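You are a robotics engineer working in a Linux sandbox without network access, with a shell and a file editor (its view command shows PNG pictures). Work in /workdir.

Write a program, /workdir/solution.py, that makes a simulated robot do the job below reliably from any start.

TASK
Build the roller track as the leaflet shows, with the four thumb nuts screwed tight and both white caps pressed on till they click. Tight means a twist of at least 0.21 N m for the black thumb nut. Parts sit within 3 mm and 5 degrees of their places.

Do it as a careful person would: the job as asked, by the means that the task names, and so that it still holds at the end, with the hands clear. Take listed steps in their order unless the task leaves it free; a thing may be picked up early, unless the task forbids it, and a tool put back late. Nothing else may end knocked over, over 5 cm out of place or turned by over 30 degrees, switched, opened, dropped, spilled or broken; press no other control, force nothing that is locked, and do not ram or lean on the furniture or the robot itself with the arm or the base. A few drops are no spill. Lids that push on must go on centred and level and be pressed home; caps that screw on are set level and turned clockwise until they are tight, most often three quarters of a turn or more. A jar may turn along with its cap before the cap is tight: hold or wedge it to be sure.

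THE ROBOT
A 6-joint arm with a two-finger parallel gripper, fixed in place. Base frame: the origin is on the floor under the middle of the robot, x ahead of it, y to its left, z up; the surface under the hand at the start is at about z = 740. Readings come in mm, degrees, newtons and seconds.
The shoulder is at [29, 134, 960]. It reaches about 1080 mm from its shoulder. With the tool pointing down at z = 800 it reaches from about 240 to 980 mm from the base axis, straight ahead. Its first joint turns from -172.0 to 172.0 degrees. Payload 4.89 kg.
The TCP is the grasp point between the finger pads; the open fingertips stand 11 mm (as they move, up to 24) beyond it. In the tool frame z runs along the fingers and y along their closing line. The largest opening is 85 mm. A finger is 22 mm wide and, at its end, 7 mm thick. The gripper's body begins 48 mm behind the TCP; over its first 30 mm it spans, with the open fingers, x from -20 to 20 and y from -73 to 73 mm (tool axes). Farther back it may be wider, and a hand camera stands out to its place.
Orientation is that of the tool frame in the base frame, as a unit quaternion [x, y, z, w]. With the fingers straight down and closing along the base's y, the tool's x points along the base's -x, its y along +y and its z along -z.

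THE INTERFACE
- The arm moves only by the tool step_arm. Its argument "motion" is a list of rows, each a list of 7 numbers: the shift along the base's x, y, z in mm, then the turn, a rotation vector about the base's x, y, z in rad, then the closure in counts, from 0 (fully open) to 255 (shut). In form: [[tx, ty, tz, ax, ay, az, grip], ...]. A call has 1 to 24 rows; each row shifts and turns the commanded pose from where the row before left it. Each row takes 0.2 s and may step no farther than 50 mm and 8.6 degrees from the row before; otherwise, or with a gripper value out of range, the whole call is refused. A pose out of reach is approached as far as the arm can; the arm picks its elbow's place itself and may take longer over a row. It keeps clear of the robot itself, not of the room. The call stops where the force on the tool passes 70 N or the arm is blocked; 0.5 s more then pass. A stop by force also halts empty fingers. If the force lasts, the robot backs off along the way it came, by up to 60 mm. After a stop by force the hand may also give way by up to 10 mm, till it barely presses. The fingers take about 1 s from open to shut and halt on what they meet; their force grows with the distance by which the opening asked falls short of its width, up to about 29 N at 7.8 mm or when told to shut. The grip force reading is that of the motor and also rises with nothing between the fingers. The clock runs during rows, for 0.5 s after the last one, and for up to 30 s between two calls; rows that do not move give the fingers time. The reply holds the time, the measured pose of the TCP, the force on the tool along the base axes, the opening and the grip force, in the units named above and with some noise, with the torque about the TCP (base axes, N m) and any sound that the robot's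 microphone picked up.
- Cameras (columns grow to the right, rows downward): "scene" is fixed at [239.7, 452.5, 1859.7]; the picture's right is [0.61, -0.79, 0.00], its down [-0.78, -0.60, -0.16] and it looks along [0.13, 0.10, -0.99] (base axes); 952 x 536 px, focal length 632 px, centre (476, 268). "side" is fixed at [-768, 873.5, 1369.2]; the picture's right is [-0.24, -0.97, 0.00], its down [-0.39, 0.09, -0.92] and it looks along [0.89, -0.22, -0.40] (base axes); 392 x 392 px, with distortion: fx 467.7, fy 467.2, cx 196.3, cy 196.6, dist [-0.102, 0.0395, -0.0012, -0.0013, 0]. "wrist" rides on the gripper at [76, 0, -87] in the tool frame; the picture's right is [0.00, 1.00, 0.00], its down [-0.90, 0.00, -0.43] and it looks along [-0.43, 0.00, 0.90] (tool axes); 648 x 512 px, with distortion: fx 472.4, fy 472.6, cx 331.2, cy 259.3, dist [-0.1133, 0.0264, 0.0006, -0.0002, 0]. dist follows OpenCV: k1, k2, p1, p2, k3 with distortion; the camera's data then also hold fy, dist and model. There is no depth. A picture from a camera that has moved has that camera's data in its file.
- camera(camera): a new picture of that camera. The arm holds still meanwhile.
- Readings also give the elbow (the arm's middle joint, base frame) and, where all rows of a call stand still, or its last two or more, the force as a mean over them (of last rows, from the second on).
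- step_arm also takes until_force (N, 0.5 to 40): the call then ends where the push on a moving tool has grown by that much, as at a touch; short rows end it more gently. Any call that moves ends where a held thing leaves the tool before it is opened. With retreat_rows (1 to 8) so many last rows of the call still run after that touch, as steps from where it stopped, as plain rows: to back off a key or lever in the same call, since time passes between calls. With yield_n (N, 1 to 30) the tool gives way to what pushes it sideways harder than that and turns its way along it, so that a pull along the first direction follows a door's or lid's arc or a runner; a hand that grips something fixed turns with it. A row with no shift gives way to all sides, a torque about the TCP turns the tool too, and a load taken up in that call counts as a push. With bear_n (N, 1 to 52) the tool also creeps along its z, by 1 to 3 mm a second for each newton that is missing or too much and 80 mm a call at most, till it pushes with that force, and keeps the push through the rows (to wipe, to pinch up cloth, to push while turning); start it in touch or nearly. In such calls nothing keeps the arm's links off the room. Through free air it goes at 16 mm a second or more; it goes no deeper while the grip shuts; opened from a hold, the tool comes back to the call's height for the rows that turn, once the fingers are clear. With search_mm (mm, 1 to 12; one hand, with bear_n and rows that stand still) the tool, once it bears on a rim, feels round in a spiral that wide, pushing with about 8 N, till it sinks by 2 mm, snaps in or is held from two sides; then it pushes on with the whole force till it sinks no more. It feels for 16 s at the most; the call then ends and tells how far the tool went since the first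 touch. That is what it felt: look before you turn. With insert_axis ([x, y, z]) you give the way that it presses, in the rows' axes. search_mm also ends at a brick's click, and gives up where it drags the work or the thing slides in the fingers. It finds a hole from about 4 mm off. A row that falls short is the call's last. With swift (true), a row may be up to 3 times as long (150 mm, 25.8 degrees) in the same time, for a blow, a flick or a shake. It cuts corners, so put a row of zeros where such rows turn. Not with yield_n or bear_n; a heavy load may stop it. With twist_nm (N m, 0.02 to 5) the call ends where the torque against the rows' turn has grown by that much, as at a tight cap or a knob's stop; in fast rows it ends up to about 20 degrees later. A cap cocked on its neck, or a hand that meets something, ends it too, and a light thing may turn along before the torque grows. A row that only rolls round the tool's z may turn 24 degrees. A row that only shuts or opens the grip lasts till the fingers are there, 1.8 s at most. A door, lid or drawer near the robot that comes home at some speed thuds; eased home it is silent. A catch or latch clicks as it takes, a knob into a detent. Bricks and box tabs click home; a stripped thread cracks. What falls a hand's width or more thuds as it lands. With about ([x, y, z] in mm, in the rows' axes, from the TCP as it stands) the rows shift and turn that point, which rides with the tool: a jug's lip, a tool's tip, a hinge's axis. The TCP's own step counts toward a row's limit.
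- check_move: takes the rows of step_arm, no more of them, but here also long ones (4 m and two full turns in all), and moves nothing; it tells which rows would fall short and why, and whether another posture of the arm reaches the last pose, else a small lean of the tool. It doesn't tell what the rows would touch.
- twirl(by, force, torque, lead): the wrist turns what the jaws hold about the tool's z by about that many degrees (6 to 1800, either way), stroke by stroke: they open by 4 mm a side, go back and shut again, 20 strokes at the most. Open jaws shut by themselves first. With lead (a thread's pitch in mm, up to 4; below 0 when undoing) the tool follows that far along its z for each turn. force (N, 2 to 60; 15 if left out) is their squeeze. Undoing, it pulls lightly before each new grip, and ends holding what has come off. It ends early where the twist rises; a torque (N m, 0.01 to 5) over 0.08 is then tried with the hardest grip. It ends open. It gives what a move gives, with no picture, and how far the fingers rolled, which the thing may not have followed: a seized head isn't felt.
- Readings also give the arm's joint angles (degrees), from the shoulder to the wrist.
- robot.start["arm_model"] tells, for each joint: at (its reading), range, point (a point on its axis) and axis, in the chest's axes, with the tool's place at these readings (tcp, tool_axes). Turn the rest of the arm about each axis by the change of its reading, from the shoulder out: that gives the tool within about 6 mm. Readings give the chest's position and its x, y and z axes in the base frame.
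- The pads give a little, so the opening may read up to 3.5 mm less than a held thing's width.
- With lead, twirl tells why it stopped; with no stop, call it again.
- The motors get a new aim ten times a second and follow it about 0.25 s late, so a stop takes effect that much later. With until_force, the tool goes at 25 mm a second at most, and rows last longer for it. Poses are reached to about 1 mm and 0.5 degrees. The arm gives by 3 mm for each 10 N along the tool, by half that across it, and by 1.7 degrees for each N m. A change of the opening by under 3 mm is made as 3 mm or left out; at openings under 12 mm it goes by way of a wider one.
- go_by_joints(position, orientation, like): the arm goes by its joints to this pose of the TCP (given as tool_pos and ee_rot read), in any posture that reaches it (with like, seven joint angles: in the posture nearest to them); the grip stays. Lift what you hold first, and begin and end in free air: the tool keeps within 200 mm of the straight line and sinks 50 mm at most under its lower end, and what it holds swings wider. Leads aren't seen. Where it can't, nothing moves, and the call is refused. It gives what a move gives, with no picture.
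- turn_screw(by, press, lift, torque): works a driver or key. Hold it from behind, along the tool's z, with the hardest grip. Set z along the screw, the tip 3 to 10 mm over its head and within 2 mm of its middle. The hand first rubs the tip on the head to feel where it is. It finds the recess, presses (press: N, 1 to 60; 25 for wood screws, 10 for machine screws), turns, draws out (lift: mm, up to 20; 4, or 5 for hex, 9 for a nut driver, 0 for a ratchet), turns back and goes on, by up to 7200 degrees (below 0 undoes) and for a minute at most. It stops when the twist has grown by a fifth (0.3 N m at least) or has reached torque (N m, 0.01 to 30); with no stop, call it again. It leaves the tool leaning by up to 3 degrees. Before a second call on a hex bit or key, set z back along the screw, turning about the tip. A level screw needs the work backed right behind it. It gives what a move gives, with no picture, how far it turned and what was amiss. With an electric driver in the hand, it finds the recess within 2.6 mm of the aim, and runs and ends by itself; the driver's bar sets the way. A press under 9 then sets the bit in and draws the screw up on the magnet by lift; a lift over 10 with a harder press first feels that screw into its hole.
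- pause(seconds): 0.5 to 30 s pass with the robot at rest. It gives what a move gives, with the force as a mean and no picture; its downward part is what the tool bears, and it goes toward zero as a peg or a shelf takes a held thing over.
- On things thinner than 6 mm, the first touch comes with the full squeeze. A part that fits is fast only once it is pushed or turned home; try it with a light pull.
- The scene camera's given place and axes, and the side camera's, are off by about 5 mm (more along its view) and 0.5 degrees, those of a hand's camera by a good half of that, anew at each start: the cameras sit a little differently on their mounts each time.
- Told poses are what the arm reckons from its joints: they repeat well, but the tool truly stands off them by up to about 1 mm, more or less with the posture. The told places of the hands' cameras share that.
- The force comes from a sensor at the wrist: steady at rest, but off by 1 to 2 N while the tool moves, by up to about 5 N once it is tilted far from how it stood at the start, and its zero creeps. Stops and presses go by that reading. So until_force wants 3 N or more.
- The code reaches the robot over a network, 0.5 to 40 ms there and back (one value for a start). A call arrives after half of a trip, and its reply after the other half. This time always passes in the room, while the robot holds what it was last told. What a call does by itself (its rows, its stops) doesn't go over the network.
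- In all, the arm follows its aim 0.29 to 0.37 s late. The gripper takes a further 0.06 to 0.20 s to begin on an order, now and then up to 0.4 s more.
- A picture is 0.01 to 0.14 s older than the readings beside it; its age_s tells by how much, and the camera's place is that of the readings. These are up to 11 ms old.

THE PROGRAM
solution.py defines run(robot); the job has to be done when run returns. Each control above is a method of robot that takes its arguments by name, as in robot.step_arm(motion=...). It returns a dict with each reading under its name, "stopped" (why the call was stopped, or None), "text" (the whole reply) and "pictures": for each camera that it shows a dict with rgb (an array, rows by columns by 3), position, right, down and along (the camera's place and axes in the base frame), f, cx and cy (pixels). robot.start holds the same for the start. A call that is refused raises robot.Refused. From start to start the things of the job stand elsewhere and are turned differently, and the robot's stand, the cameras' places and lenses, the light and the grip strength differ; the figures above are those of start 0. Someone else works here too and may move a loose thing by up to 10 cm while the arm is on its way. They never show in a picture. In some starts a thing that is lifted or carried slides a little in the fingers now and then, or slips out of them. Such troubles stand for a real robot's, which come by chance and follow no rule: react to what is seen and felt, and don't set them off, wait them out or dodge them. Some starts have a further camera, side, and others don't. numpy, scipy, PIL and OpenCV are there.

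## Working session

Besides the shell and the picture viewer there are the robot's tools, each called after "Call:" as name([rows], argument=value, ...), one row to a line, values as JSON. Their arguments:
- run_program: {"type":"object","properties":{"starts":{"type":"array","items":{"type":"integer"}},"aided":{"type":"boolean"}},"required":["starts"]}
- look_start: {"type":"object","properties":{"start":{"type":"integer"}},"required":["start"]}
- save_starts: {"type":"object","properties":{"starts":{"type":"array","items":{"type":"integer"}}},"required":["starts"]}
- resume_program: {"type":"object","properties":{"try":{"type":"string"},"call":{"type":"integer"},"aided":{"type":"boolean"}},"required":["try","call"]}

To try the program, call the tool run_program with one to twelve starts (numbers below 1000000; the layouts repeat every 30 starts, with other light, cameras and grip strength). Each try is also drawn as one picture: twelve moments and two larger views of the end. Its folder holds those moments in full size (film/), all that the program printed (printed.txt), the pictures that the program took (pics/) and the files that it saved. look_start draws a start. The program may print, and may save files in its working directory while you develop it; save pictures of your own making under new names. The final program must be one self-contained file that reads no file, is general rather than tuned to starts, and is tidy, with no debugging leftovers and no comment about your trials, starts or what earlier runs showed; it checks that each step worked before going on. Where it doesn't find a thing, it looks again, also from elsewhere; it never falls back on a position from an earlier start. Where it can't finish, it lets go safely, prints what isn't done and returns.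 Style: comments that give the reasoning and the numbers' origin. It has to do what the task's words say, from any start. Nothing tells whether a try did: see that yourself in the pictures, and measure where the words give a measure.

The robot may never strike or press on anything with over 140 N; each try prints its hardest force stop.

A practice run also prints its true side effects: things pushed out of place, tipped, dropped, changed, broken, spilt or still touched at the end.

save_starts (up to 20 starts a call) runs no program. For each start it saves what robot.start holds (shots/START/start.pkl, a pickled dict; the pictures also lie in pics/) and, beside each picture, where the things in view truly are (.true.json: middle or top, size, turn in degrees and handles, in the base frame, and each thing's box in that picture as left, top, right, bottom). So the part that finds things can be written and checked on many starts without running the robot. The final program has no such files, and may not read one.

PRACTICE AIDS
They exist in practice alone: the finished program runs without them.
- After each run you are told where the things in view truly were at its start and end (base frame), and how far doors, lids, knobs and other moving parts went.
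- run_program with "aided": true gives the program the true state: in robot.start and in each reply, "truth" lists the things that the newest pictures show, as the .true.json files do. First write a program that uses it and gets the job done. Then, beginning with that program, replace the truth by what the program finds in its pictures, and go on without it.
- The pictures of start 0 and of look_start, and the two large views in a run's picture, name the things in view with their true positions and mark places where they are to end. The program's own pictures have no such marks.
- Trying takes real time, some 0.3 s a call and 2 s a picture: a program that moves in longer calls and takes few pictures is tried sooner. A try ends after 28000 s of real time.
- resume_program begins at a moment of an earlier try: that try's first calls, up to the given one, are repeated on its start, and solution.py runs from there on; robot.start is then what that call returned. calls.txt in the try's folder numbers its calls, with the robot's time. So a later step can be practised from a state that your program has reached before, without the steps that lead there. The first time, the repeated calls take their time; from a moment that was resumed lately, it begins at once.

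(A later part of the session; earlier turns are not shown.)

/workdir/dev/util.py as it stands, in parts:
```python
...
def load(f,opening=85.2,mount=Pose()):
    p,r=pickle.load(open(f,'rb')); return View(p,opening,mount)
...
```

```bash
cd /workdir && cat src/p6*
```

```text
# ---------------------------------------------------------------------------------------------
# Taking parts up and putting them down
# ---------------------------------------------------------------------------------------------

def way_out(tool):
    """The direction in which the hand comes and goes: as near to straight up as the pads allow."""
    y = tool.R[:, 1]
    return unit(Z - y * y[2])


def grasps(kind, floors, pitches=None):
    """(cost, the tool's pose in the part's frame) for the ways to hold a part. floors lists, in the
    part's frame, each way that is up while it is held, and how far the pads must keep above its foot."""
    low, high = kind.band
    line = np.linspace(low, high, 15)[:, None] * Z
    pitches = pitches or (range(-180, 180, 5) if kind.axis is Z else range(-40, 41, 10))
    for pitch, side, along, depth in itertools.product(pitches, (1, -1), kind.holds, (1, -2, -4.5)):
        z = rotation(Y * pitch) @ -Z
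        if any(angle(-z, up) > STEEPEST for up, _ in floors):
            continue
        x = cross(side * Y, z)
        middle = -side * along * X
        tip = middle + (low + high) / 2 * Z + ((high - low) / 2 + depth) * z
        for up, gap in floors * 2:
            lowest = tip @ up - 11 * abs(x @ up) - (kind.width / 2 + 5) * abs(up[1])
            tip += up * [1, 0, 1] / (1 - up[1] ** 2) * max(0, (kind.points @ up).min() + gap - lowest)
        covered = (((line + middle - tip) @ z < 0) & (np.abs((line + middle - tip) @ x) < 11)).mean()
        if covered > 0.3:
            cost = 30 * (1 - covered) + 20 * bool(along) + 5 * (1 - depth)
            yield cost, Pose(tip - tip_length(kind.width) * z, np.column_stack([x, side * Y, z]))


class Handling(Bench):
    """Goals are lists of (cost, pose) for a part; a grasp is the tool's pose in the part's frame."""

    HOVER = 45

    def __init__(self, robot):
        super().__init__(robot)
        self.failed = []                # poses of the hand in which it did not get hold of a part

    def hand_cost(self, tool, rise):
        """What speaks against this pose of the hand, or None where it or the way to it is out of reach."""
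        lean = tilt(tool, -Z)
        if lean > STEEPEST or not all(self.arm.reaches(tool.shifted(rise * way)) for way in (0, Z, way_out(tool))):
            return None
        roll = abs(self.arm.roll(tool))
        tried = sum(np.linalg.norm(tool.p - other.p) < 8 and np.abs(tool.R - other.R).max() < 0.2
                    for other in self.failed)
        return lean + lean ** 2 / 100 + 0.04 * roll + 0.1 * max(0, roll - 120) + 25 * tried

    def room(self, tool, part, margins):
        """The first of the margins by which the jaws can stand wider than the part on their way in.
        Once it is held there is less choice, and the fingers feel their way."""
        least = -3 if self.held else 1.5
        for margin in margins:
            if all(self.clearance(tool.shifted(h * way_out(tool)), part.kind.width + margin, part) > least
                   for h in (0, 12, 30)):
                return margin
        return None

    def best_goal(self, part, grasp, goals, rise):
        """The best of the goals for a part that is held so, with the hand's cost added, or None."""
        options = [(cost, self.hand_cost(goal @ grasp, rise), goal) for cost, goal in goals]
        options = sorted(((cost + more, goal) for cost, more, goal in options if more is not None), key=lambda o: o[0])
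        return next((option for option in options[:40] if self.room(option[1] @ grasp, part, (5,))), None)

    def plan(self, part, goals, rise, gap=3, ways=None):
        """The best (part's pose, grasp, margin) that also leads to one of the goals, or None."""
        up = goals[0][1].R[2]
        kind, options = part.kind, []
        # A hand that must lean across a block can take it askew, with wider jaws: the pads tip it square.
        for spin, skew in itertools.product(kind.alike, (0, 7, -7, 14, -14, 21, -21) if kind.axis is None else (0,)):
            pose = part.pose @ Pose(R=spin @ rotation(X * skew))
            margins = [m for m in (16, 11, 7, 4) if m >= 4 + 2 * np.ptp(kind.band) * np.sin(np.radians(abs(skew)))]
            for cost, grasp in ways or grasps(kind, [(pose.R[2], 2.2), (up, gap)]):
                more = self.hand_cost(pose @ grasp, self.HOVER)
                if more is not None:
                    options.append((cost + more + 4 * abs(skew), angle(-grasp.R[:, 2], up), pose, grasp, margins or [16]))
        best, placings = (np.inf, None), {}
        for cost, least, pose, grasp, margins in sorted(options, key=lambda option: option[0] + option[1]):
            if cost + least > best[0]:
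                break
            key = tuple(np.round([*grasp.p, *grasp.R[:, 0]], 1))
            if placings.get(key, True) and (margin := self.room(pose @ grasp, part, margins)):
                if key not in placings:
                    placings[key] = self.best_goal(part, grasp, goals, rise)
                if placings[key] and (total := cost + placings[key][0] + 80 / margin) < best[0]:
                    best = total, (pose, grasp, margin)
        return best[1]

    def ease(self, tool, force, way, stages):
        """Comes up to a pose against `way`, by feel and in stages, each of which mends the aim.
        Tells whether it touched something."""
        for height in stages:
            if self.arm.feel(tool.shifted(height * way), force, 4):
                return True
            self.arm.mend()
        return False

    def rise(self):
        """Goes up by feel, so that nothing is dragged along. Tells whether the hand came free.
        8 N is well over the weight of any part, and less than it takes to lift the plate."""
        return not self.arm.feel(self.aloft(self.arm.aim).shifted(Z), 8, 20)

    def holding(self, kind):
        return -4.5 < self.arm.opening - kind.width < 2      # the pads give by up to 3.5

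    def take(self, part, pose, grasp, margin):
        """Grips the part and lifts it."""
        arm, kind, tool = self.arm, part.kind, pose @ grasp
        way = way_out(tool)
        self.travel(tool.shifted(self.HOVER * way))
        view = arm.picture(self.mount)
        there = squared(kind, pose) if kind.axis is X else part.pose
        if likeliest(kind, [fit(kind, there, [view], (1,) * 6, NARROW)], [view])[0] < 0.45:
            self.failed.append(tool)
            raise Trouble(f"the {kind.name} is no longer where it was")
        arm.grip(kind.width + margin)
        blocked = self.ease(tool, 6, way, (20, 8, 0))
        if not blocked:
            arm.grip(0)
        if blocked or not self.holding(kind):
            self.failed.append(tool)
            self.let_go(kind, margin)
            raise Trouble(f"the fingers did not get round the {kind.name}")
        # The pads turn the part square to them and bring it to their middle.
        held = arm.at.inv() @ pose
        held = held.turned(swing(held.R[:, 1], grasp.R[1]), held(grasp.p * [1, 0, 0]))
        part.pose, self.held, self.grasp = pose, part, held.shifted(-held(grasp.p * [1, 0, 0])[1] * Y)
        if not self.rise():
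            self.failed.append(tool)
            raise Trouble(f"the {kind.name} is caught on something")

    def has_slid(self):
        """Looks how the part sits in the fingers, and notes a change. It can only slide and turn in the
        plane of the pads. One picture shows that to 0.5 mm; for the shiny roller and the small cap, to 2."""
        kind, view = self.held.kind, self.arm.picture(self.mount)
        spread = (0.01 if kind is BAR else 8, 0.3, 8, 0.2, 10, 0.1)     # a bar shows no mark along its length
        guess = view.tool @ self.grasp
        agreement, pose = likeliest(kind, [fit(kind, guess, [view], spread, r) for r in (NARROW, WIDE)], [view])
        if agreement < 0.3 or not self.holding(kind):
            raise Trouble(f"the {kind.name} is not in the fingers as it should be")
        slid = np.linalg.norm(pose(kind.corners) - guess(kind.corners), axis=1).max()
        if slid > {ROLLER: 6, CAP: 3}.get(kind, 1.8):
            self.grasp = view.tool.inv() @ pose
            return True
        return False

    def release(self, kind, margin):
        if self.held:
            self.held.pose, self.held = self.arm.at @ self.grasp, None
        self.arm.grip(kind.width + margin)

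    def let_go(self, kind, margin=7):
        """Opens just enough and withdraws."""
        self.release(kind, margin)
        if self.arm.feel(self.arm.aim.shifted(25 * way_out(self.arm.aim)), 8, 10):
            raise Trouble(f"the fingers did not come off the {kind.name}")

    def bring(self, goals, rise):
        """Carries the held part to `rise` over the best goal and looks at it again.
        Gives that goal, and the tool's pose for it."""
        for _ in range(3):
            option = self.best_goal(self.held, self.grasp.inv(), goals, rise)
            if option is None:
                raise Trouble(f"the {self.held.kind.name} can't be brought to its place as it is held")
            goal = option[1]
            self.travel((goal @ self.grasp.inv()).shifted(rise * Z))
            if not self.has_slid():
                break
        return goal, goal @ self.grasp.inv()

    def spots(self, part, count):
        """Upright poses on the mat, near the part and the robot and with room all round."""
        kind = part.kind
        grid = box(np.arange(-410, 200, 15), np.arange(-205, 100, 15), [MAT_Z + kind.half[2]])
        places, found = self.table(grid), []
        for yaw in (0,) if kind.axis is Z else (0, 90):
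            skin = grid[:, None] + fill(kind.corners, 25) @ rotation(Z * yaw).T
            room = np.min([box_distance(self.table(skin), *solid) for solid in self.obstacles(part)[2:]], (0, 2))
            edge = np.minimum(skin[..., :2] - [MAT_X[0], MAT_Y[0]], [MAT_X[1], MAT_Y[1]] - skin[..., :2]).min((1, 2))
            costs = (0.02 * np.linalg.norm(places - part.pose.p, axis=1) + 0.3 * np.maximum(60 - room, 0)
                     + 0.3 * np.maximum(40 - edge, 0) + 0.03 * np.linalg.norm(places - self.arm.hub, axis=1))
            found += [(cost, Pose(place, self.table.R @ rotation(Z * yaw)))
                      for cost, place, free in zip(costs, places, (room > 15) & (edge > 3)) if free]
        chosen = []
        for cost, pose in sorted(found, key=lambda spot: spot[0]):
            if len(chosen) < count and all(np.linalg.norm(pose.p - other.p) > 40 for _, other in chosen):
                chosen.append((cost, pose))
        return chosen

    def shift(self, part, goals, gap):
        """Sets a part down on one of the goals on the mat, still holding it. Tells whether there was a way."""
        plan = goals and self.plan(part, goals, 30, gap)
        if plan:
            self.take(part, *plan)
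            self.ease(self.bring(goals, 30)[1], 3.5, Z, (12, 3, -2))
        return bool(plan)

    def topple(self, part):
        """Turns a block on to its next face. The pads can't get under it, so it is taken by its top
        5 mm and stood on one edge at 45 degrees. The jaws loosen, and as the hand draws away along
        the arc of the block's upper edge, the upper pad tips it over."""
        kind, (_, y, z) = part.kind, part.pose.R.T
        on_side = abs(y[2]) > abs(z[2])
        up, fall = (np.sign(y[2]) * y, -z) if on_side else (-z, y)
        length, width, height = 2 * kind.half[[0, 2, 1] if on_side else [0, 1, 2]]
        lying = Kind(kind.name, kind.colour, 1, (length, width, height), band=(height / 2 - 4.5, height / 2), lies=[],
                     alike=turns(Z, 0) if on_side and kind is RAIL else END_FOR_END)
        stand_in = Part(lying, Pose(part.pose.p, axes(cross(fall, up), up)))
        roll = rotation(X * -45)        # its top goes towards its +y
        lift = -(lying.corners @ roll[2]).min() - kind.half[2]
        goals = [(cost, spot @ Pose(lift * Z, end @ roll)) for cost, spot in self.spots(part, 12) for end in END_FOR_END]
        self.parts[self.parts.index(part)] = stand_in
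        try:
            if not self.shift(stand_in, goals, -np.inf):
                return False
            self.release(lying, 4)
            ahead, radius = level(stand_in.pose.R[:, 1]), np.hypot(width, height)
            # The upper edge's angles from the vertical, on to 30 degrees past the tipping point.
            arc = np.radians(np.linspace(45 - np.degrees(np.arctan2(width, height)), 30, 6))
            path = np.outer(np.sin(arc), ahead) + np.outer(np.cos(np.minimum(arc, 0)), Z)
            poses = [self.arm.aim.shifted(radius * (point - path[0])) for point in path[1:]]
            self.arm.send(self.arm.rows(poses + [poses[-1].shifted(10 * (ahead + Z))], 4), until_force=10)
            self.let_go(lying, 8)
            return True
        finally:
            self.parts[self.parts.index(stand_in)] = part
            part.pose = stand_in.pose

    def restage(self, part):
        """Brings a part a step nearer to standing upright and handy on the mat, if there is a way. A turn about
        the closing line is limited to some 120 degrees, so one that is upside down goes by way of its side."""
        kind = part.kind
        if kind.axis is None and tilt(part.pose) > 45:
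            return self.topple(part)
        spots = self.spots(part, 3)
        upright = [Pose(R=spin) for spin in (kind.alike if kind.axis is Z else END_FOR_END)]
        # On its side, its top is to point across or towards the robot, from where it is then taken.
        on_side = [Pose(Z * (kind.half[0] - kind.half[2]), R) for R in both(turns(Y, -90), turns(Z, *range(0, 181, 30)))]
        # Where the leaning pads' corners would meet the mat first, the part is let go just above it.
        for lies, fall in itertools.product([upright, on_side] if kind.axis is Z else [upright], (0, 6)):
            goals = [(cost, (spot @ lie).shifted(fall * Z)) for cost, spot in spots for lie in lies]
            if self.shift(part, goals, 2.2 - fall):
                self.let_go(kind)
                return True
        return False

    def fetch(self, kind, goals, rise, ways=None):
        """Finds a loose part and takes it so that it can be brought to one of the goals."""
        headings = [0, 25, -25]
        for _ in range(7):
            awkward = []
            for part in self.loose(kind):
                plan = tilt(part.pose) < (8 if kind.axis is Z else 45) and self.plan(part, goals, rise, 3, ways)
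                if plan:
                    self.take(part, *plan)
                    return part
                awkward.append(part)
                if self.on_plate(part):
                    break
            if not any(map(self.restage, awkward)):
                if not headings:
                    break
                self.survey(self.overview(headings.pop(0)))
        raise Trouble(f"there is no {kind.name} that can be taken")

    def recover(self):
        """After trouble: what is still in the fingers goes back where it lay, unless it is caught,
        and the hand gets clear. Anything may have moved, so all is looked at anew."""
        arm, part = self.arm, self.held
        self.stale = True
        arm.rest()
        if part and not self.holding(part.kind):
            under = arm.at @ self.grasp
            self.lost = Part(part.kind, Pose(self.ground(under.p) + part.kind.half[2] * Z, axes(under.R[:, 0], Z)))
            self.held = None
        elif part:
            if self.rise():
                tool = part.pose @ self.grasp.inv()
                self.travel(tool.shifted(40 * Z))
                self.ease(tool, 4, Z, (12, 0))
            self.let_go(part.kind)
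        if not self.rise():
            arm.grip(min(85, arm.opening + 12))
            if not self.rise():
                raise Trouble("the hand is caught")
        self.follow_plate()
```

```bash
cd /workdir && cat src/p7*; cat dev/harness.py dev/driver.py dev/util.py; cat L F
```

```text
# ---------------------------------------------------------------------------------------------
# The leaflet's steps
# ---------------------------------------------------------------------------------------------

def seat(x, y, z, yaw=0):
    """A part's place in the plate's frame."""
    return Pose((x, y, z), rotation(Z * yaw))


class Job(Handling):
    """Each kind of part has a way to be put on, which gives the part, and a way to be finished and checked."""

    LEAD = 1.25                         # M8
    RUN_DOWN = 2180                     # degrees: a nut set on its stud has 7.6 mm to go
    TIGHT = 0.21

    def press(self, point, force):
        """Presses down on a point with the shut fingertips. Gives how far above it they ended."""
        arm, tool = self.arm, self.fingertip(point)
        self.travel(self.aloft(tool))
        arm.grip(0)
        if arm.feel(tool.shifted(-4 * Z), 4):
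            arm.bear(force)
        left = arm.at.p[2] - tool.p[2]
        arm.send([np.r_[10 * Z, 0, 0, 0]] * 3 + [np.zeros(6)] * 2)      # pressing, the aim lies up to 20 under the tool
        arm.aim = arm.at
        return left

    def occupant(self, kind, place):
        """The pose of a part of this kind that is seen in its place or on its way into it, or None."""
        views = self.close_views(kind, place)
        heights = (0, 15, 30, 45) if kind.axis is None else (0, 7)
        agreement, pose = measure(kind, [place.shifted(height * Z) for height in heights], views)
        agreement, pose = likeliest(kind, [pose, fit(kind, place, views, FREE, NARROW)], views)
        pose = squared(kind, pose)
        ends = (place.inv() @ pose)(np.outer((1, -1), kind.half * X) * (kind.axis is not Z))
        beside = np.abs(ends[:, :2] - np.outer((1, -1), kind.half[:2] * [kind.axis is not Z, 0])).max()
        return pose if agreement > 0.5 and beside < 3 and tilt(pose) < 20 and -4 < ends[:, 2].min() < 50 else None

    # Rails, guide bars and the end stop go down over two posts; rollers into two notches.

    def put_block(self, kind, place):
        arm = self.arm
        drop = (PIN_TOP if kind is STOP else STUD_TOP) - (self.plate.inv()(place.p)[2] - kind.half[2])
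        # Where the upright hand can't reach, the part is leaned towards the robot. Its holes, 1.4
        # wider than the posts, then take only the posts' ends, and it slides the rest of the way.
        entry = place.shifted(drop * Z)
        goals = [(3 * lean, entry.turned(rotation(self.plate.R[:, 0] * lean), entry(-kind.half[2] * Z)) @ Pose(R=spin))
                 for lean in ([0] if kind is STOP else [0, *range(3, 16)]) for spin in kind.alike]
        part = self.fetch(kind, goals, 15)
        goal, tool = self.bring(goals, 15)
        self.ease(tool, 5, Z, (8, 3))
        if tilt(goal) > 1:
            self.peck(tool)
        else:
            for _ in range(3):          # the search may end where the part has only begun to sink
                arm.bear(10, search=4)
                if not 2 < tool.p[2] - arm.at.p[2] < drop - 2:
                    break
        if tool.p[2] - arm.at.p[2] < 4.5:
            raise Trouble(f"the {kind.name} did not find the posts")
        self.let_go(kind, 10)
        return part

    def peck(self, tool):
        """Tries for the posts with light touches, 1.5 apart as that is how far the holes' chamfers
        reach. A firm push would wedge a leaning part."""
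        for offset in sorted(box((0, 1.5, -1.5), (0, 1.5, -1.5, 3, -3), [0]), key=np.linalg.norm):
            over = tool.shifted(self.plate.R @ offset)
            self.arm.move(over.shifted(4 * Z))
            self.arm.feel(over.shifted(-10 * Z), 3.5, 1.5)
            if tool.p[2] - self.arm.at.p[2] > 4.5:
                return
            self.arm.move(over.shifted(4 * Z))

    def put_roller(self, _, place):
        goals = [(0, place @ Pose(R=spin)) for spin in END_FOR_END]
        part = self.fetch(ROLLER, goals, 35)
        _, tool = self.bring(goals, 35)
        self.ease(tool, 4, Z, (28, 20, -4))
        if self.arm.at.p[2] - tool.p[2] > 2.2:      # its tube or its axle bears on the rail's top
            self.arm.bear(6, search=4)
        if self.arm.at.p[2] - tool.p[2] > 6:        # the notches are 12 deep
            raise Trouble("the roller did not sink into its notches")
        self.let_go(ROLLER)
        return part

    def settle(self, part, place):
        """Sees that a part is down in its place. A block that has stuck is pressed on its higher end."""
        kind = part.kind
        for _ in range(4):
            part.pose = self.occupant(kind, place)
            if part.pose is None:
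                part.pose = place
                break
            ends = part.pose(np.outer((1, -1), X * (kind.half[0] - 35)))
            high = ends[ends[:, 2].argmax()]
            if high[2] - place.p[2] < (4 if kind is ROLLER else 2):
                return
            if kind is ROLLER or self.press(np.r_[high[:2], place.p[2] + kind.half[2]], 12) > high[2] - place.p[2] + 4:
                break
        raise Trouble(f"the {kind.name} is not down in its place")

    # Thumb nuts

    def stroke(self, place):
        """A grasp of a nut, and the yaws through which it can turn it clockwise. The hand stands
        upright where it reaches; else it leans, and swings round the stud like a spanner."""
        options, nut = [], next((part for part in self.parts if part.is_same(Part(NUT, place))), None)
        for pitch in (0, 15, 25, 32):
            for _, grasp in sorted(grasps(NUT, [(Z, 3)], [pitch]), key=lambda way: way[0])[:2]:
                runs = [[]]
                for yaw in range(360, -360, -8):
                    tool = place @ Pose(R=rotation(Z * yaw)) @ grasp
                    if self.hand_cost(tool, 30) is not None and self.clearance(tool, NUT.width + 9, nut) > 1.5:
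                        runs[-1].append(yaw)
                    else:
                        runs.append([])
                options.append((grasp, max(runs, key=len)))
            grasp, yaws = max(options, key=lambda option: len(option[1]))
            if len(yaws) > 12:
                break
        if len(yaws) < 5:
            raise Trouble("the hand can't turn a nut on this stud")
        return grasp, yaws

    def put_nut(self, _, place):
        grasp, yaws = self.stroke(place)
        goals = [(0, place @ Pose(R=rotation(Z * yaws[0])))]
        part = self.fetch(NUT, goals, 30, [(0, grasp)])
        _, tool = self.bring(goals, 30)
        self.ease(tool, 5, Z, (20, 12))
        self.arm.bear(8, search=3)
        self.release(NUT, 9)            # the stud has centred the nut, so its pose now shows the stud's true axis
        return part

    def screw(self, part, place):
        arm = self.arm
        grasp, yaws = self.stroke(place)
        axis, top = part.pose.p[:2], place.p[2] + self.LEAD * self.RUN_DOWN / 360

        def at(yaw, more=0):
            z = max(place.p[2], top - self.LEAD * (part.turned + more) / 360)
            return Pose([*axis, z], place.R @ rotation(Z * yaw)) @ grasp

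        def go_back(yaw):
            arm.grip(NUT.width + 9)
            arm.move(*[at(back) for back in yaws[::-1] if back > yaw or back == yaws[0]])

        if np.linalg.norm(arm.at.p - at(yaws[0]).p) > 10:
            self.travel(at(yaws[0]).shifted(30 * Z))
            arm.grip(NUT.width + 9)
            if self.ease(at(yaws[0]), 5, Z, (15, 5, 0)):
                raise Trouble("the fingers did not get round the nut on its stud")
        yaw = yaws[0]
        while part.turned < self.RUN_DOWN + 720:
            go_back(yaw)
            arm.grip(0)
            if not self.holding(NUT):
                part.mounted = False
                self.let_go(NUT, 9)
                raise Trouble("the nut is not on its stud")
            near = part.turned + yaws[0] - yaws[-1] > self.RUN_DOWN - 200
            arm.send(arm.rows([at(yaw, yaws[0] - yaw) for yaw in yaws[1:]], 10), twist_nm=0.15 if near else 0.3)
            stiff = bool(arm.stopped)
            yaw = min(range(yaws[-1], yaws[0] + 1), key=lambda yaw: np.linalg.norm(at(yaw).R - arm.at.R))
            part.turned += yaws[0] - yaw
            if not part.mounted and (part.turned > 500 or stiff):
                if not arm.feel(arm.aim.shifted(4 * Z), 4, 1):
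                    arm.feel(arm.aim.shifted(-6 * Z), 4, 1)
                    self.let_go(NUT, 9)
                    raise Trouble("the nut has not caught its thread")
                part.mounted = True
            if stiff or part.turned > self.RUN_DOWN + 100:
                go_back(yaw)
                twist, yaw = self.tighten(at, yaws)
                if twist > self.TIGHT + 0.04:
                    self.let_go(NUT, 9)
                    if part.turned < self.RUN_DOWN - 400:
                        raise Trouble("the nut is stuck above the guide bar")
                    return
                part.turned += yaws[0] - yaw
        self.let_go(NUT, 9)
        raise Trouble("the nut does not get tight")

    def tighten(self, at, yaws):
        """Turns on in small steps till the twist is well over what is asked, or the pads have slid
        over a corner of the nut, which is all that they can give. No stop by torque is used, as the
        hand springs back after one. Gives the greatest twist and the yaw reached, with the jaws open."""
        arm, axis = self.arm, (at(0).p + at(180).p) / 2

        def moment():
            return (arm.torque + cross((arm.at.p - axis) / 1000, arm.force))[2]

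        zero = moment()
        arm.grip(0)
        steps, twists = np.arange(yaws[0] - 3, max(yaws[0] - 45, yaws[-1]), -3), []
        for yaw in steps:
            arm.send(arm.rows([at(yaw)], 10) + [np.zeros(6)] * 2)
            twists.append(moment())
            if twists[-1] - zero > 0.33:
                break
        arm.grip(NUT.width + 9)
        # The sensor's zero changes with the hand's turn, so it is taken before and after.
        return max(twists - np.linspace(zero, moment(), len(twists) + 1)[1:]), yaw

    # Caps

    def put_cap(self, _, place):
        arm = self.arm
        goals = [(0, place @ Pose(R=spin)) for spin in CAP.alike]
        part = self.fetch(CAP, goals, 30)
        _, tool = self.bring(goals, 30)
        self.ease(tool, 5, Z, (20, 12))
        arm.sounds.clear()
        arm.bear(10, search=3)
        if arm.at.p[2] - tool.p[2] > 7.5:
            raise Trouble("the cap did not find its pin")
        self.let_go(CAP)
        return part

    def click(self, part, place):
        """The pads slide at some 13 N and a push fit may want 24, so the fingertips press the cap home."""
        for force in (30, 40):
            left = self.press(place(CAP.half[2] * Z), force)
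            if self.arm.sounds:
                break
        if abs(left) > 2:
            raise Trouble("the cap is not down on the end stop")

    # The whole

    def steps(self):
        """(name, kind, seat) in the leaflet's order. The rails' notches open towards each other."""
        sides = ((1, "far"), (-1, "near"))
        return ([(f"{name} rail", RAIL, seat(0, side * STUD_Y, 12, 90 + 90 * side)) for side, name in sides]
                + [(f"roller {i + 1}", ROLLER, seat(x, 0, 16, 90)) for i, x in enumerate(NOTCHES)]
                + [(f"{name} guide bar", BAR, seat(0, side * STUD_Y, 32)) for side, name in sides]
                + [(f"thumb nut {i + 1}", NUT, seat(x * STUD_X, y * STUD_Y, 48))
                   for i, (x, y) in enumerate(((-1, -1), (1, -1), (1, 1), (-1, 1)))]
                + [("end stop", STOP, seat(STUD_X, 0, 23, 90))]
                + [(f"{name} cap", CAP, seat(STUD_X, side * PIN_Y, 54.5)) for side, name in sides])

    def mount_part(self, name, kind, where):
        """One step, tried till it has worked. A part that has slipped may have fallen into its
        place, so after trouble that is looked at first."""
        put = {ROLLER: self.put_roller, NUT: self.put_nut, CAP: self.put_cap}.get(kind, self.put_block)
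        finish = {NUT: self.screw, CAP: self.click}.get(kind, self.settle)
        part, troubled = None, False
        for _ in range(8):
            try:
                if troubled:
                    self.recover()
                if troubled and not (part and part.mounted):
                    pose = self.occupant(kind, self.plate @ where)
                    part = pose and Part(kind, pose)
                    if part:
                        self.parts, self.lost = [other for other in self.parts if other.mounted] + [part], None
                part = part or put(kind, self.plate @ where)
                finish(part, self.plate @ where)
                part.pose, part.mounted = self.plate @ where, True
                self.follow_plate()
                return
            except Trouble as trouble:
                print(f"{name}: {trouble}")
                troubled = True
        raise Trouble(f"the {name} could not be fitted")


def run(robot):
    job = Job(robot)
    steps = job.steps()
    try:
        job.survey(job.find_plate())
        while steps:
            job.mount_part(*steps[0])
            steps.pop(0)
        print("The roller track is built.")
    except Trouble as trouble:
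        print(f"Stopped, as {trouble}. Not done: {', '.join(name for name, _, _ in steps)}.")
        if job.plate is not None:
            with contextlib.suppress(Trouble):
                job.recover()
"""Development only: logs calls and fits, saves overlays and checkpoints."""
import sys; sys.path.insert(0,'/workdir/dev')
import util
from util import *
import traceback, copy, inspect as _inspect
LOG=open('log.txt','w',buffering=1)
T0=time.time()
STATE={'n':0,'job':None,'t':0,'img':0}
def log(*a): print(*a,file=LOG)
def say(*a): print(*a); log('!!!',*a)
util.print=say
def loc(p):
    j=STATE['job']; return j.table.inv()(p) if j is not None and j.table is not None else np.array(p)
def ploc(pose):
    j=STATE['job']; q=j.table.inv()@pose; return f'{q.p} {rotation_vector(q.R)}'
def short(t): return t.replace("the force on the tool changed by as much as was asked; the commanded pose now lies on the row's line, as far along as the tool got",'FORCE')[:500]
class Spy:
    def __init__(s,robot): s._r=robot; s.start=robot.start; s.Refused=robot.Refused
    def __getattr__(s,name):
        f=getattr(s._r,name)
        def call(**kw):
            r=f(**kw); STATE['n']+=1
            if 'tool_pos' in r:
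                STATE['t']=r.get('clock',0); STATE['last']=r
                o={k:v for k,v in kw.items() if k not in('motion','insert_axis')}
                j=STATE['job']; R=j.table.R if j is not None and j.table is not None else np.eye(3)
                extra=[l for l in r['text'].split('\n') if not l.startswith(('clock','tool_pos','ee_rot','ft_','opening','grip_force','joint angles','elbow','chest','joints allow','mean force'))]
                log(f"   #{STATE['n']} t{r['clock']:.0f}/{time.time()-T0:.0f} {name if name!='step_arm' else len(kw['motion'])} {o or ''} at {loc(r['tool_pos']).round(1)} F {(np.array(r.get('mean force',r['ft_force']))@R).round(1)} T {(np.array(r['ft_torque'])@R)} op {r['opening']}/{r['grip_force']:.0f} {short(' | '.join(extra))}")
            elif name=='camera' and kw['camera']=='wrist':
                STATE['pic']=STATE['n']; STATE['truth']=r.get('truth')
            return r
        return call
def dump(tag,kind,pose,views):
    STATE['img']+=1; os.makedirs('fits',exist_ok=True)
    ims=[overlay(v,kind,pose,420,half=min(330,np.ptp(v.project(pose(kind.points)),axis=0).max()/2+25)) for v in views[:4]]
    save(f"fits/{STATE['n']:04d}_{tag}.jpg",ims,len(ims))
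def true_line(kind,ref):
    if STATE.get('truth'):
        T=STATE['truth']; T=T['things'] if isinstance(T,dict) else T
        c=[t for t in T if kind.name in json.dumps(t)]
        if c:
            t=min(c,key=lambda t:np.linalg.norm(np.array(t['centre'])-ref.p))
            log('    TRUE-est (own axes)',ref.inv()(t['centre']).round(1),{k:v for k,v in t.items() if k not in('centre','box','name','size')})
_lk=util.likeliest
def likeliest_(kind,poses,views):
    poses=list(poses); sc,pose=_lk(kind,poses,views); fr=sys._getframe(1); who=fr.f_code.co_name
    if who=='measure': who=sys._getframe(2).f_code.co_name
    d=''
    ref=fr.f_locals.get('guess') if who=='has_slid' else fr.f_locals.get('there') if who=='take' else None
    if who=='glance': ref=STATE['job'].plate
    if ref is not None: e=ref.inv()@pose; d=f'd={e.p} {rotation_vector(e.R)}'
    log(f'  fit[{who}] {kind.name} {sc:.2f} {ploc(pose)} {d}'); dump(who,kind,pose,views)
    if kind is not BASE: true_line(kind,ref if who=='has_slid' else pose)
    return sc,pose
util.likeliest=likeliest_
def trace(cls,name,after=None):
    f=getattr(cls,name,None)
    if f is None: return
    def g(self,*a,**k):
        t0=time.time(); log(f'> {name}',*[getattr(x,'name',None) or (x.kind.name if isinstance(x,Part) else x if isinstance(x,(int,float,str)) else '') for x in a])
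        try: r=f(self,*a,**k)
        except Trouble as e: log(f'! {name}: {e}'); raise
        if after: log(f'< {name} [{time.time()-t0:.1f}s]',after(self,r,*a))
        return r
    setattr(cls,name,g)
trace(Bench,'find_plate',lambda s,r:f'{s.plate.p@rotation(-45*Z)} {rotation_vector(s.plate.R)} mount {s.mount.p} {rotation_vector(s.mount.R)}')
trace(Bench,'follow_plate',lambda s,r:ploc(s.plate))
trace(Bench,'inspect',lambda s,r,p:f'{r} {ploc(p.pose)}')
trace(Bench,'survey',lambda s,r,*a:'\n'+'\n'.join(f"     {'?' if p in s.doubtful else 'M' if p.mounted else ' '} {p.kind.name} {ploc(p.pose)}" for p in s.parts+s.doubtful))
trace(Handling,'plan',lambda s,r,*a: None if r is None else f'tool {loc((r[0]@r[1]).p)} tilt {tilt(r[0]@r[1],-Z):.0f} roll {s.arm.roll(r[0]@r[1]):.0f} pitch {tilt(r[1],-Z):.0f} grasp {r[1].p} margin {r[2]}')
for n in ('take','bring','let_go','restage','topple','recover','nudge'): trace(Handling,n)
for n in ('settle','peck','screw','click'): trace(Job,n)
trace(Job,'occupant',lambda s,r,*a:r and ploc(r))
trace(Job,'press',lambda s,r,*a:r); trace(Job,'tighten',lambda s,r,*a:r); trace(Job,'stroke',lambda s,r,*a:(tilt(r[0],-Z),r[1][0],r[1][-1]))
def drive(job,first=0,last=99,only=None):
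    try:
        for i,(name,kind,where) in enumerate(job.steps()):
            if (i in only if only else first<=i<=last):
                log('##### STEP',i,name); job.mount_part(name,kind,where); checkpoint(job,str(i))
        print('all done')
    except Exception as e:
        log(traceback.format_exc()); print('FAILED',repr(e))
def checkpoint(job,name):
    P=lambda p:(p.p,p.R); ix=lambda k:KINDS.index(k)
    d=dict(n=STATE['n'],plate=P(job.plate),table=P(job.table),bias=P(job.bias),mount=P(job.mount),closure=job.arm.closure,aim=P(job.arm.aim),hub=job.arm.hub,stale=job.stale,
        parts=[(ix(p.kind),P(p.pose),p.mounted,p is job.held) for p in job.parts],doubtful=[(ix(p.kind),P(p.pose)) for p in job.doubtful],grasp=job.grasp and P(job.grasp),last={k:v for k,v in STATE['last'].items() if k!='pictures'})
    pickle.dump(d,open(f'cp_{name}.pk','wb')); log(f"=== checkpoint {name} after call {STATE['n']}")
def restore(robot,f,cls=None):
    d=pickle.load(open(f,'rb')); spy=Spy(robot); STATE['last']=d['last']
    spy.start={**d['last'],'chest position':np.zeros(3),'arm_model':{'point':[d['hub']]}}
    job=(cls or Job)(spy); STATE['job']=job; STATE['n']=d['n']
    job.plate,job.mount=Pose(*d['plate']),Pose(*d['mount']); job.arm.closure=d['closure']; job.arm.aim=Pose(*d['aim'])
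    job.table=Pose(*d.get('table',d['plate'])); job.bias=Pose(*d['bias']) if 'bias' in d else Pose(); job.stale=d.get('stale',False)
    for k,p,m,h in d['parts']:
        part=Part(KINDS[k],Pose(*p)); part.mounted=m; job.parts.append(part)
        if h: job.held=part
    job.doubtful=[Part(KINDS[k],Pose(*p)) for k,p in d['doubtful']]; job.grasp=d['grasp'] and Pose(*d['grasp'])
    return job
def begin(robot):
    job=Job(Spy(robot)); STATE['job']=job; return job
def snap(job,name,cam='scene'):
    cv2.imwrite(name+'.png',job.robot.camera(camera=cam)['pictures'][cam]['rgb'][...,::-1])
import sys; sys.path.insert(0,'/workdir/dev')
from harness import *
def run(robot):
    job=begin(robot)
    job.survey(job.find_plate()); checkpoint(job,'survey')
    drive(job)
    snap(job,'end')
import pickle,sys,glob,json,time,os
for _f in sorted(glob.glob('/workdir/src/p*.py')): exec(compile(open(_f).read(),_f,'exec'))
np.set_printoptions(suppress=True,precision=2,linewidth=200)
def load(f,opening=85.2,mount=Pose()):
    p,r=pickle.load(open(f,'rb')); return View(p,opening,mount)
def canvas(v,sc=2,g=0.7):
    return cv2.resize((255*(v.rgb[...,::-1]/255)**g).astype(np.uint8),None,fx=sc,fy=sc,interpolation=cv2.INTER_CUBIC)
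def dots(im,q,col,sc=2,r=1):
    for x,y in q:
        if abs(x)<2000 and abs(y)<2000: cv2.circle(im,(int(((x+.5)*sc-.5)*16),int(((y+.5)*sc-.5)*16)),r*16,col,-1,cv2.LINE_AA,4)
def save(f,ims,cols,flip=True):
    ims=[np.ascontiguousarray(i[::-1,::-1]) if flip else i for i in ims]
    while len(ims)%cols: ims.append(ims[0]*0)
    cv2.imwrite(f,np.vstack([np.hstack(ims[i:i+cols]) for i in range(0,len(ims),cols)]))
def truth(s): return json.load(open(f'/workdir/shots/{s%30}/pics/000_scene.true.json'))['things']
def overlay(v,kind,pose,size=400,half=None,at=None,lines=True):
    q=v.project(pose(kind.points)); c=(q.max(0)+q.min(0))/2 if at is None else v.project(pose(at)); h=half or np.ptp(q,axis=0).max()/2+12
    sc=size/(2*h); M=np.array([[sc,0,size/2-sc*c[0]],[0,sc,size/2-sc*c[1]]])
    im=(255*(v.rgb[...,::-1]/255)**0.6); im=(im*(0.6+0.4*v.free[...,None])).astype(np.uint8); im=cv2.warpAffine(im,M,(size,size),flags=cv2.INTER_CUBIC)
    if lines:
      for sort,P,px,n,f,seen,good in match_lines(v,kind,pose,3):
        dots(im,px@M[:,:2].T+M[:,2],(0,0,255) if sort!='crease' else (255,0,255),1)
    return im
def pic(run,n,opening=85.2,mount=Pose()):
    f=sorted(glob.glob(f'/workdir/runs/{run}/pics/*_wrist.json'))[1+shots(run).index(n)][:-5]; p=json.load(open(f+'.json')); p['rgb']=cv2.imread(f+'.png')[...,::-1]; return View(p,opening,mount)
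def cp(run,name): return pickle.load(open(f'/workdir/runs/{run}/cp_{name}.pk','rb'))
def run_of(s): return f'{18+s//10:03d}_start{s}'
def shots(run): return [int(l.split()[0]) for l in open(f'/workdir/runs/{run}/calls.txt') if 'camera' in l]
#!/bin/bash
# latest run's log for a start
d=$(ls -d /workdir/runs/*_start${1:-*} | tail -1); echo $d >&2; cat $d/log.txt
#!/bin/bash
# filtered log: F START FROM_PATTERN [LINES]
/workdir/L $1 2>/dev/null | awk -v p="$2" '$0~p{f=1} f' | grep -v "^   #.* [0-9]*  at.*op 85" | grep -v "^     [M] " | sed 's/; the commanded pose is now the measured one//; s/until_force/uf/; s/, .foot_top_z.*//' | cut -c1-${W:-190} | head -${3:-60}
```

```bash
cd /workdir && ls runs | tail -12; ./F 37 "STEP 15" 400 | grep -v "^   #" | head -120; python - <<'E'
import json
for s in (7,0,6,27):
    T=json.load(open(f'/workdir/shots/{s}/pics/000_scene.true.json'))['things']
    print(s,[t for t in T if 'cap' in json.dumps(t)])
E
```

```text
022_start6
022_start9
023_start30
023_start31
023_start36
023_start37
023_start40
023_start46
023_start54
023_start55
023_start57
023_start9
##### STEP 15 far cap
> inspect cap
  fit[inspect] cap 0.85 [  -3.16 -188.97   -5.05] [-0.78  0.1  -0.03] 
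    TRUE-est (own axes) [-0.2  0.3 -0.5] {'yaw': -38.0, 'tilt': 0
< inspect [6.6s] True [  -3.16 -188.97   -5.05] [-0.78  0.1  -0.03]
> plan cap  30 3 
< plan [3.5s] tool [  -3.12 -188.76   13.92] tilt 1 roll -4 pitch 0 grasp [ 0.04  0.   18.97] margin 16
> take cap   16
  fit[take] cap 0.90 [  -3.07 -189.23   -4.76] [-0.89  0.15 -0.03] d=[ 0.08 -0.26  0.28] [-0.12  0.05  0.  ]
    TRUE-est (own axes) [-0.2  0.6 -0.8] {'yaw': -38.0, 'tilt': 0
> bring  30
  fit[has_slid] cap 0.75 [139.55  26.62  86.63] [   1.35    1.07 -104.67] d=[1.49 0.1  2.12] [-0.    1.63 -0.02]
    TRUE-est (own axes) [ 0.4 -0.3  1. ] {'yaw': -53.0, 'tilt': 1
> let_go cap
> click cap 
> press  30
< press [6.1s] -0.09986094966131986
> follow_plate
  fit[glance] base plate 0.95 [-0.63 -0.71  0.  ] [-0.    0.    0.04] d=[-0.63 -0.71  0.  ] [-0.    0.    0.04]
< follow_plate [2.8s] [0. 0. 0.] [0. 0. 0.]
=== checkpoint 15 after call 790
##### STEP 16 near cap
> inspect cap
< inspect [5.2s] False [370.33 -30.35  -6.38] [-0.16 -0.49  0.15]
> inspect cap
< inspect [5.4s] False [369.96  24.83  -7.14] [0.1  0.28 0.22]
> inspect cap
< inspect [11.3s] False [ 381.07 -259.56   -5.5 ] [0. 0. 0.]
> survey 
< survey [1.1s] 
       cap [124.03 102.84  66.13] [-0.11  0.29  0.06]
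     ? cap [-408.72 -213.51   -5.16] [ 1.45  0.86 -0.11]
     ? cap [-168.71   88.38   65.15] [-0.11  0.47 -0.01]
     ? cap [-342.78 -214.37   -5.53] [ 1.99 -1.86  0.1 ]
> inspect cap
  fit[inspect] cap 0.66 [109.14 -60.63  20.6 ] [  1.04 126.47 127.02] 
    TRUE-est (own axes) [-28.8  34.5  89.1] {'yaw': -53.0, 'tilt': 0
< inspect [12.5s] True [109.14 -60.63  20.6 ] [-69.84 -68.62 -70.14]
> restage cap
> plan cap  30 2.2
< plan [1.1s] None
> plan cap  30 -3.8
< plan [1.3s] None
> plan cap  30 2.2
< plan [6.5s] None
> plan cap  30 -3.8
< plan [6.0s] None
> survey 
< survey [1.1s] 
       cap [-159.63   98.95   65.59] [-0.41  0.63  0.02]
     ? cap [-408.59 -213.28   -5.04] [ 0.39 -0.07  0.03]
     ? cap [-264.26 -214.18   -3.3 ] [ 0.95  1.34 -0.05]
     ? cap [-341.64 -213.4    -4.55] [-2.23  0.75  0.2 ]
> inspect cap
  fit[inspect] cap 0.45 [-154.16   85.7    98.18] [50.86 80.96 57.91] 
    TRUE-est (own axes) [-64.7 -68.8 287.1] {'yaw': -53.0, 'tilt': 0
< inspect [7.7s] False [-154.16   85.7    98.18] [-124.77   -5.75 -124.39]
> inspect cap
  fit[inspect] cap 0.54 [-409.78 -213.28  -18.3 ] [74.44 75.32 65.9 ] 
    TRUE-est (own axes) [235.1 146.  537.2] {'yaw': -53.0, 'tilt': 0
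< inspect [7.9s] False [-409.78 -213.28  -18.3 ] [-135.1    -0.7  -118.35]
> inspect cap
  fit[inspect] cap 0.58 [-273.72 -212.79  -18.46] [115.43 126.95  36.03] 
    TRUE-est (own axes) [194.4 424.3 127.1] {'yaw': -53.0, 'tilt': 0
< inspect [8.0s] True [-273.72 -212.79  -18.46] [-160.53  -52.9   -34.37]
> restage cap
> plan cap  30 2.2
< plan [0.8s] None
> plan cap  30 -3.8
< plan [0.8s] None
> plan cap  30 2.2
< plan [9.1s] None
> plan cap  30 -3.8
< plan [14.5s] None
> survey 
< survey [1.2s] 
       cap [126.83  93.1   63.56] [-0.07 -0.02 -0.05]
     ? cap [159.16 109.83  65.18] [ 0.02  0.25 -0.15]
     ? cap [-90.75 107.3   49.26] [-0.24  0.05  0.06]
     ? cap [-411.42 -214.52   -7.54] [-0.22  0.46  0.  ]
> inspect cap
  fit[inspect] cap 0.67 [109.67 -57.73  18.33] [ 43.71 -10.57 -39.9 ] 
    TRUE-est (own axes) [-35.3  84.7 -33.9] {'yaw': -53.0, 'tilt': 0
< inspect [13.3s] True [109.67 -57.73  18.33] [ 21.24 -40.46  52.56]
> restage cap
> plan cap  30 2.2
< plan [38.3s] None
> plan cap  30 -3.8
< plan [35.3s] None
> plan cap  30 2.2
< plan [6.7s] None
> plan cap  30 -3.8
< plan [8.0s] None
!!! near cap: there is no cap that can be taken
> recover
> follow_plate
  fit[glance] base plate 0.93 [-0.42 -0.83  0.  ] [-0.    0.    0.03] d=[-0.42 -0.83  0.  ] [-0.    0.    0.03]
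< follow_plate [1.6s] [0. 0. 0.] [0. 0. 0.]
> occupant cap 
  fit[occupant] cap 0.15 [135.18 -26.28  69.56] [ 8.11  4.18 -5.29] 
    TRUE-est (own axes) [  0.6  51.8 -21.4] {'yaw': -53.0, 'tilt': 0
  fit[occupant] cap 0.00 [139.89 -27.77  53.91] [-0.85 -3.06  0.04] 
    TRUE-est (own axes) [-0.3 55.5  2.4] {'yaw': -53.0, 'tilt': 0
< occupant [4.9s] None
> survey 
< survey [1.3s] 
       cap [126.38 103.93  65.06] [-0.04  0.06  0.  ]
     ? cap [-408.97 -214.08   -5.1 ] [1.35 0.36 0.04]
     ? cap [-168.86   89.49   63.93] [-0.22  0.69 -0.02]
     ? cap [-343.09 -214.25   -5.45] [ 1.92 -1.25  0.08]
> inspect cap
  fit[inspect] cap 0.57 [-21.26  15.64  24.81] [49.99 33.01 44.98] 
    TRUE-est (own axes) [100.5 -27.5 126.7] {'yaw': -53.0, 'tilt': 0
< inspect [14.1s] True [-21.26  15.64  24.81] [ 73.34 -20.93 131.77]
> restage cap
> plan cap  30 2.2
< plan [21.0s] None
> plan cap  30 -3.8
< plan [22.5s] None
> plan cap  30 2.2
7 [{'name': 'pin cap', 'centre': [436.0, 511.0, 760.0], 'size': [16.0, 16.0, 17.0], 'yaw': -38.0, 'tilt': 0, 'foot_top_z': [752.0, 769.0], 'box': [489, 299, 498, 309]}]
0 [{'name': 'pin cap', 'centre': [491.0, 286.0, 760.0], 'size': [16.0, 16.0, 17.0], 'yaw': 89.0, 'tilt': 0, 'foot_top_z': [752.0, 769.0], 'box': [642, 311, 653, 321]}]
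6 [{'name': 'pin cap', 'centre': [433.0, 663.0, 760.0], 'size': [16.0, 16.0, 17.0], 'yaw': 158.0, 'tilt': 0, 'foot_top_z': [752.0, 769.0], 'box': [440, 319, 451, 331]}]
27 [{'name': 'pin cap', 'centre': [470.0, 275.0, 760.0], 'size': [16.0, 16.0, 17.0], 'yaw': 58.0, 'tilt': 0, 'foot_top_z': [752.0, 769.0], 'box': [560, 398, 571, 409]}]
```

```bash
cd /workdir && python - <<'E'
import json
for s in (7,):
    T=json.load(open(f'/workdir/shots/{s}/pics/000_scene.true.json'))['things']
    for t in T: print(t)
E
./L 37 | grep -n "cap" | head -20; ls runs/023_start37 runs/023_start37/fits | head -60
```

```text
{'name': 'notched rail', 'centre': [377.0, 759.0, 764.0], 'size': [304.0, 18.0, 24.0], 'yaw': -135.0, 'tilt': 0, 'foot_top_z': [752.0, 776.0], 'box': [360, 124, 404, 296]}
{'name': 'guide bar', 'centre': [303.0, 840.0, 760.0], 'size': [304.0, 18.0, 16.0], 'yaw': 45.0, 'tilt': 0, 'foot_top_z': [752.0, 768.0], 'box': [298, 114, 344, 283]}
{'name': 'notched rail', 'centre': [338.0, 798.0, 764.0], 'size': [304.0, 18.0, 24.0], 'yaw': 45.0, 'tilt': 0, 'foot_top_z': [752.0, 776.0], 'box': [328, 119, 374, 291]}
{'name': 'guide bar', 'centre': [315.0, 900.0, 760.0], 'size': [304.0, 18.0, 16.0], 'yaw': 46.0, 'tilt': 0, 'foot_top_z': [752.0, 768.0], 'box': [285, 84, 330, 251]}
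{'name': 'track roller', 'centre': [651.0, 291.0, 766.0], 'size': [25.0, 172.0, 25.0], 'yaw': 45.0, 'tilt': 9, 'foot_top_z': [752.0, 780.0], 'box': [624, 320, 727, 349]}
{'name': 'track roller', 'centre': [690.0, 330.0, 766.0], 'size': [25.0, 172.0, 25.0], 'yaw': 45.0, 'tilt': 9, 'foot_top_z': [752.0, 780.0], 'box': [627, 288, 730, 316]}
{'name': 'track roller', 'centre': [729.0, 368.0, 766.0], 'size': [25.0, 172.0, 25.0], 'yaw': 45.0, 'tilt': 9, 'foot_top_z': [752.0, 780.0], 'box': [631, 257, 733, 284]}
{'name': 'track roller', 'centre': [768.0, 407.0, 766.0], 'size': [25.0, 172.0, 25.0], 'yaw': 45.0, 'tilt': 9, 'foot_top_z': [752.0, 780.0], 'box': [635, 226, 736, 253]}
{'name': 'track roller', 'centre': [807.0, 446.0, 766.0], 'size': [25.0, 172.0, 25.0], 'yaw': 45.0, 'tilt': 9, 'foot_top_z': [752.0, 780.0], 'box': [639, 195, 739, 222]}
{'name': 'track roller', 'centre': [846.0, 485.0, 766.0], 'size': [25.0, 172.0, 25.0], 'yaw': 45.0, 'tilt': 9, 'foot_top_z': [752.0, 780.0], 'box': [643, 165, 742, 192]}
{'name': 'end stop', 'centre': [547.0, 462.0, 775.0], 'size': [16.0, 90.0, 46.0], 'yaw': 45.0, 'tilt': 0, 'foot_top_z': [752.0, 798.0], 'box': [536, 277, 593, 299]}
{'name': 'black thumb nut', 'centre': [358.0, 610.0, 760.0], 'size': [30.0, 30.0, 16.0], 'yaw': 97.0, 'tilt': 0, 'foot_top_z': [752.0, 768.0], 'box': [414, 275, 431, 293]}
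{'name': 'black thumb nut', 'centre': [389.0, 540.0, 760.0], 'size': [30.0, 30.0, 16.0], 'yaw': -115.0, 'tilt': 0, 'foot_top_z': [752.0, 768.0], 'box': [452, 297, 470, 315]}
{'name': 'black thumb nut', 'centre': [309.0, 574.0, 754.0], 'size': [30.0, 30.0, 16.0], 'yaw': 116.0, 'tilt': 53, 'foot_top_z': [733.0, 775.0], 'box': [402, 311, 420, 327]}
{'name': 'black thumb nut', 'centre': [448.0, 570.0, 760.0], 'size': [30.0, 30.0, 16.0], 'yaw': 148.0, 'tilt': 0, 'foot_top_z': [752.0, 768.0], 'box': [470, 262, 488, 281]}
{'name': 'pin cap', 'centre': [436.0, 511.0, 760.0], 'size': [16.0, 16.0, 17.0], 'yaw': -38.0, 'tilt': 0, 'foot_top_z': [752.0, 769.0], 'box': [489, 299, 498, 309]}
39:       cap [  -2.94 -190.15    7.28] [ 2.86  1.69 -0.08]
40:       cap [370.33 -30.35  -6.38] [-0.16 -0.49  0.15]
47:     ? cap [369.96  24.83  -7.14] [0.1  0.28 0.22]
48:     ? cap [ 373.07 -137.56   -2.81] [-0.64  0.18  0.11]
1067:##### STEP 15 far cap
1068:> inspect cap
1072:  fit[inspect] cap 0.85 [  -3.16 -188.97   -5.05] [-0.78  0.1  -0.03] 
1075:> plan cap  30 3 
1077:> take cap   16
1079:  fit[take] cap 0.90 [  -3.07 -189.23   -4.76] [-0.89  0.15 -0.03] d=[ 0.08 -0.26  0.28] [-0.12  0.05  0.  ]
1089:  fit[has_slid] cap 0.75 [139.55  26.62  86.63] [   1.35    1.07 -104.67] d=[1.49 0.1  2.12] [-0.    1.63 -0.02]
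1094:> let_go cap
1097:> click cap 
1112:##### STEP 16 near cap
1113:> inspect cap
1118:> inspect cap
1123:> inspect cap
1154:     M cap [140.   28.   54.5] [ 0.  0. -0.]
1155:       cap [124.03 102.84  66.13] [-0.11  0.29  0.06]
1156:     ? cap [-408.72 -213.51   -5.16] [ 1.45  0.86 -0.11]
runs/023_start37:
calls.txt
cp_0.pk
cp_1.pk
cp_10.pk
cp_11.pk
cp_12.pk
cp_13.pk
cp_14.pk
cp_15.pk
cp_2.pk
cp_3.pk
cp_4.pk
cp_5.pk
cp_6.pk
cp_7.pk
cp_8.pk
cp_9.pk
cp_survey.pk
end.png
film
film.png
fits
log.txt
pics
printed.txt
solution.py

runs/023_start37/fits:
0030_glance.jpg
0037_inspect.jpg
0039_take.jpg
0047_has_slid.jpg
0061_occupant.jpg
0064_glance.jpg
0071_inspect.jpg
0073_take.jpg
0081_has_slid.jpg
0095_occupant.jpg
0098_glance.jpg
0102_inspect.jpg
0104_take.jpg
0112_has_slid.jpg
0123_occupant.jpg
0125_glance.jpg
0129_inspect.jpg
0131_take.jpg
0139_has_slid.jpg
0150_occupant.jpg
0152_glance.jpg
0156_inspect.jpg
0158_take.jpg
0166_has_slid.jpg
0177_occupant.jpg
0179_glance.jpg
0183_inspect.jpg
0185_take.jpg
0193_has_slid.jpg
0195_has_slid.jpg
0206_occupant.jpg/workdir/runs/023_start37
```

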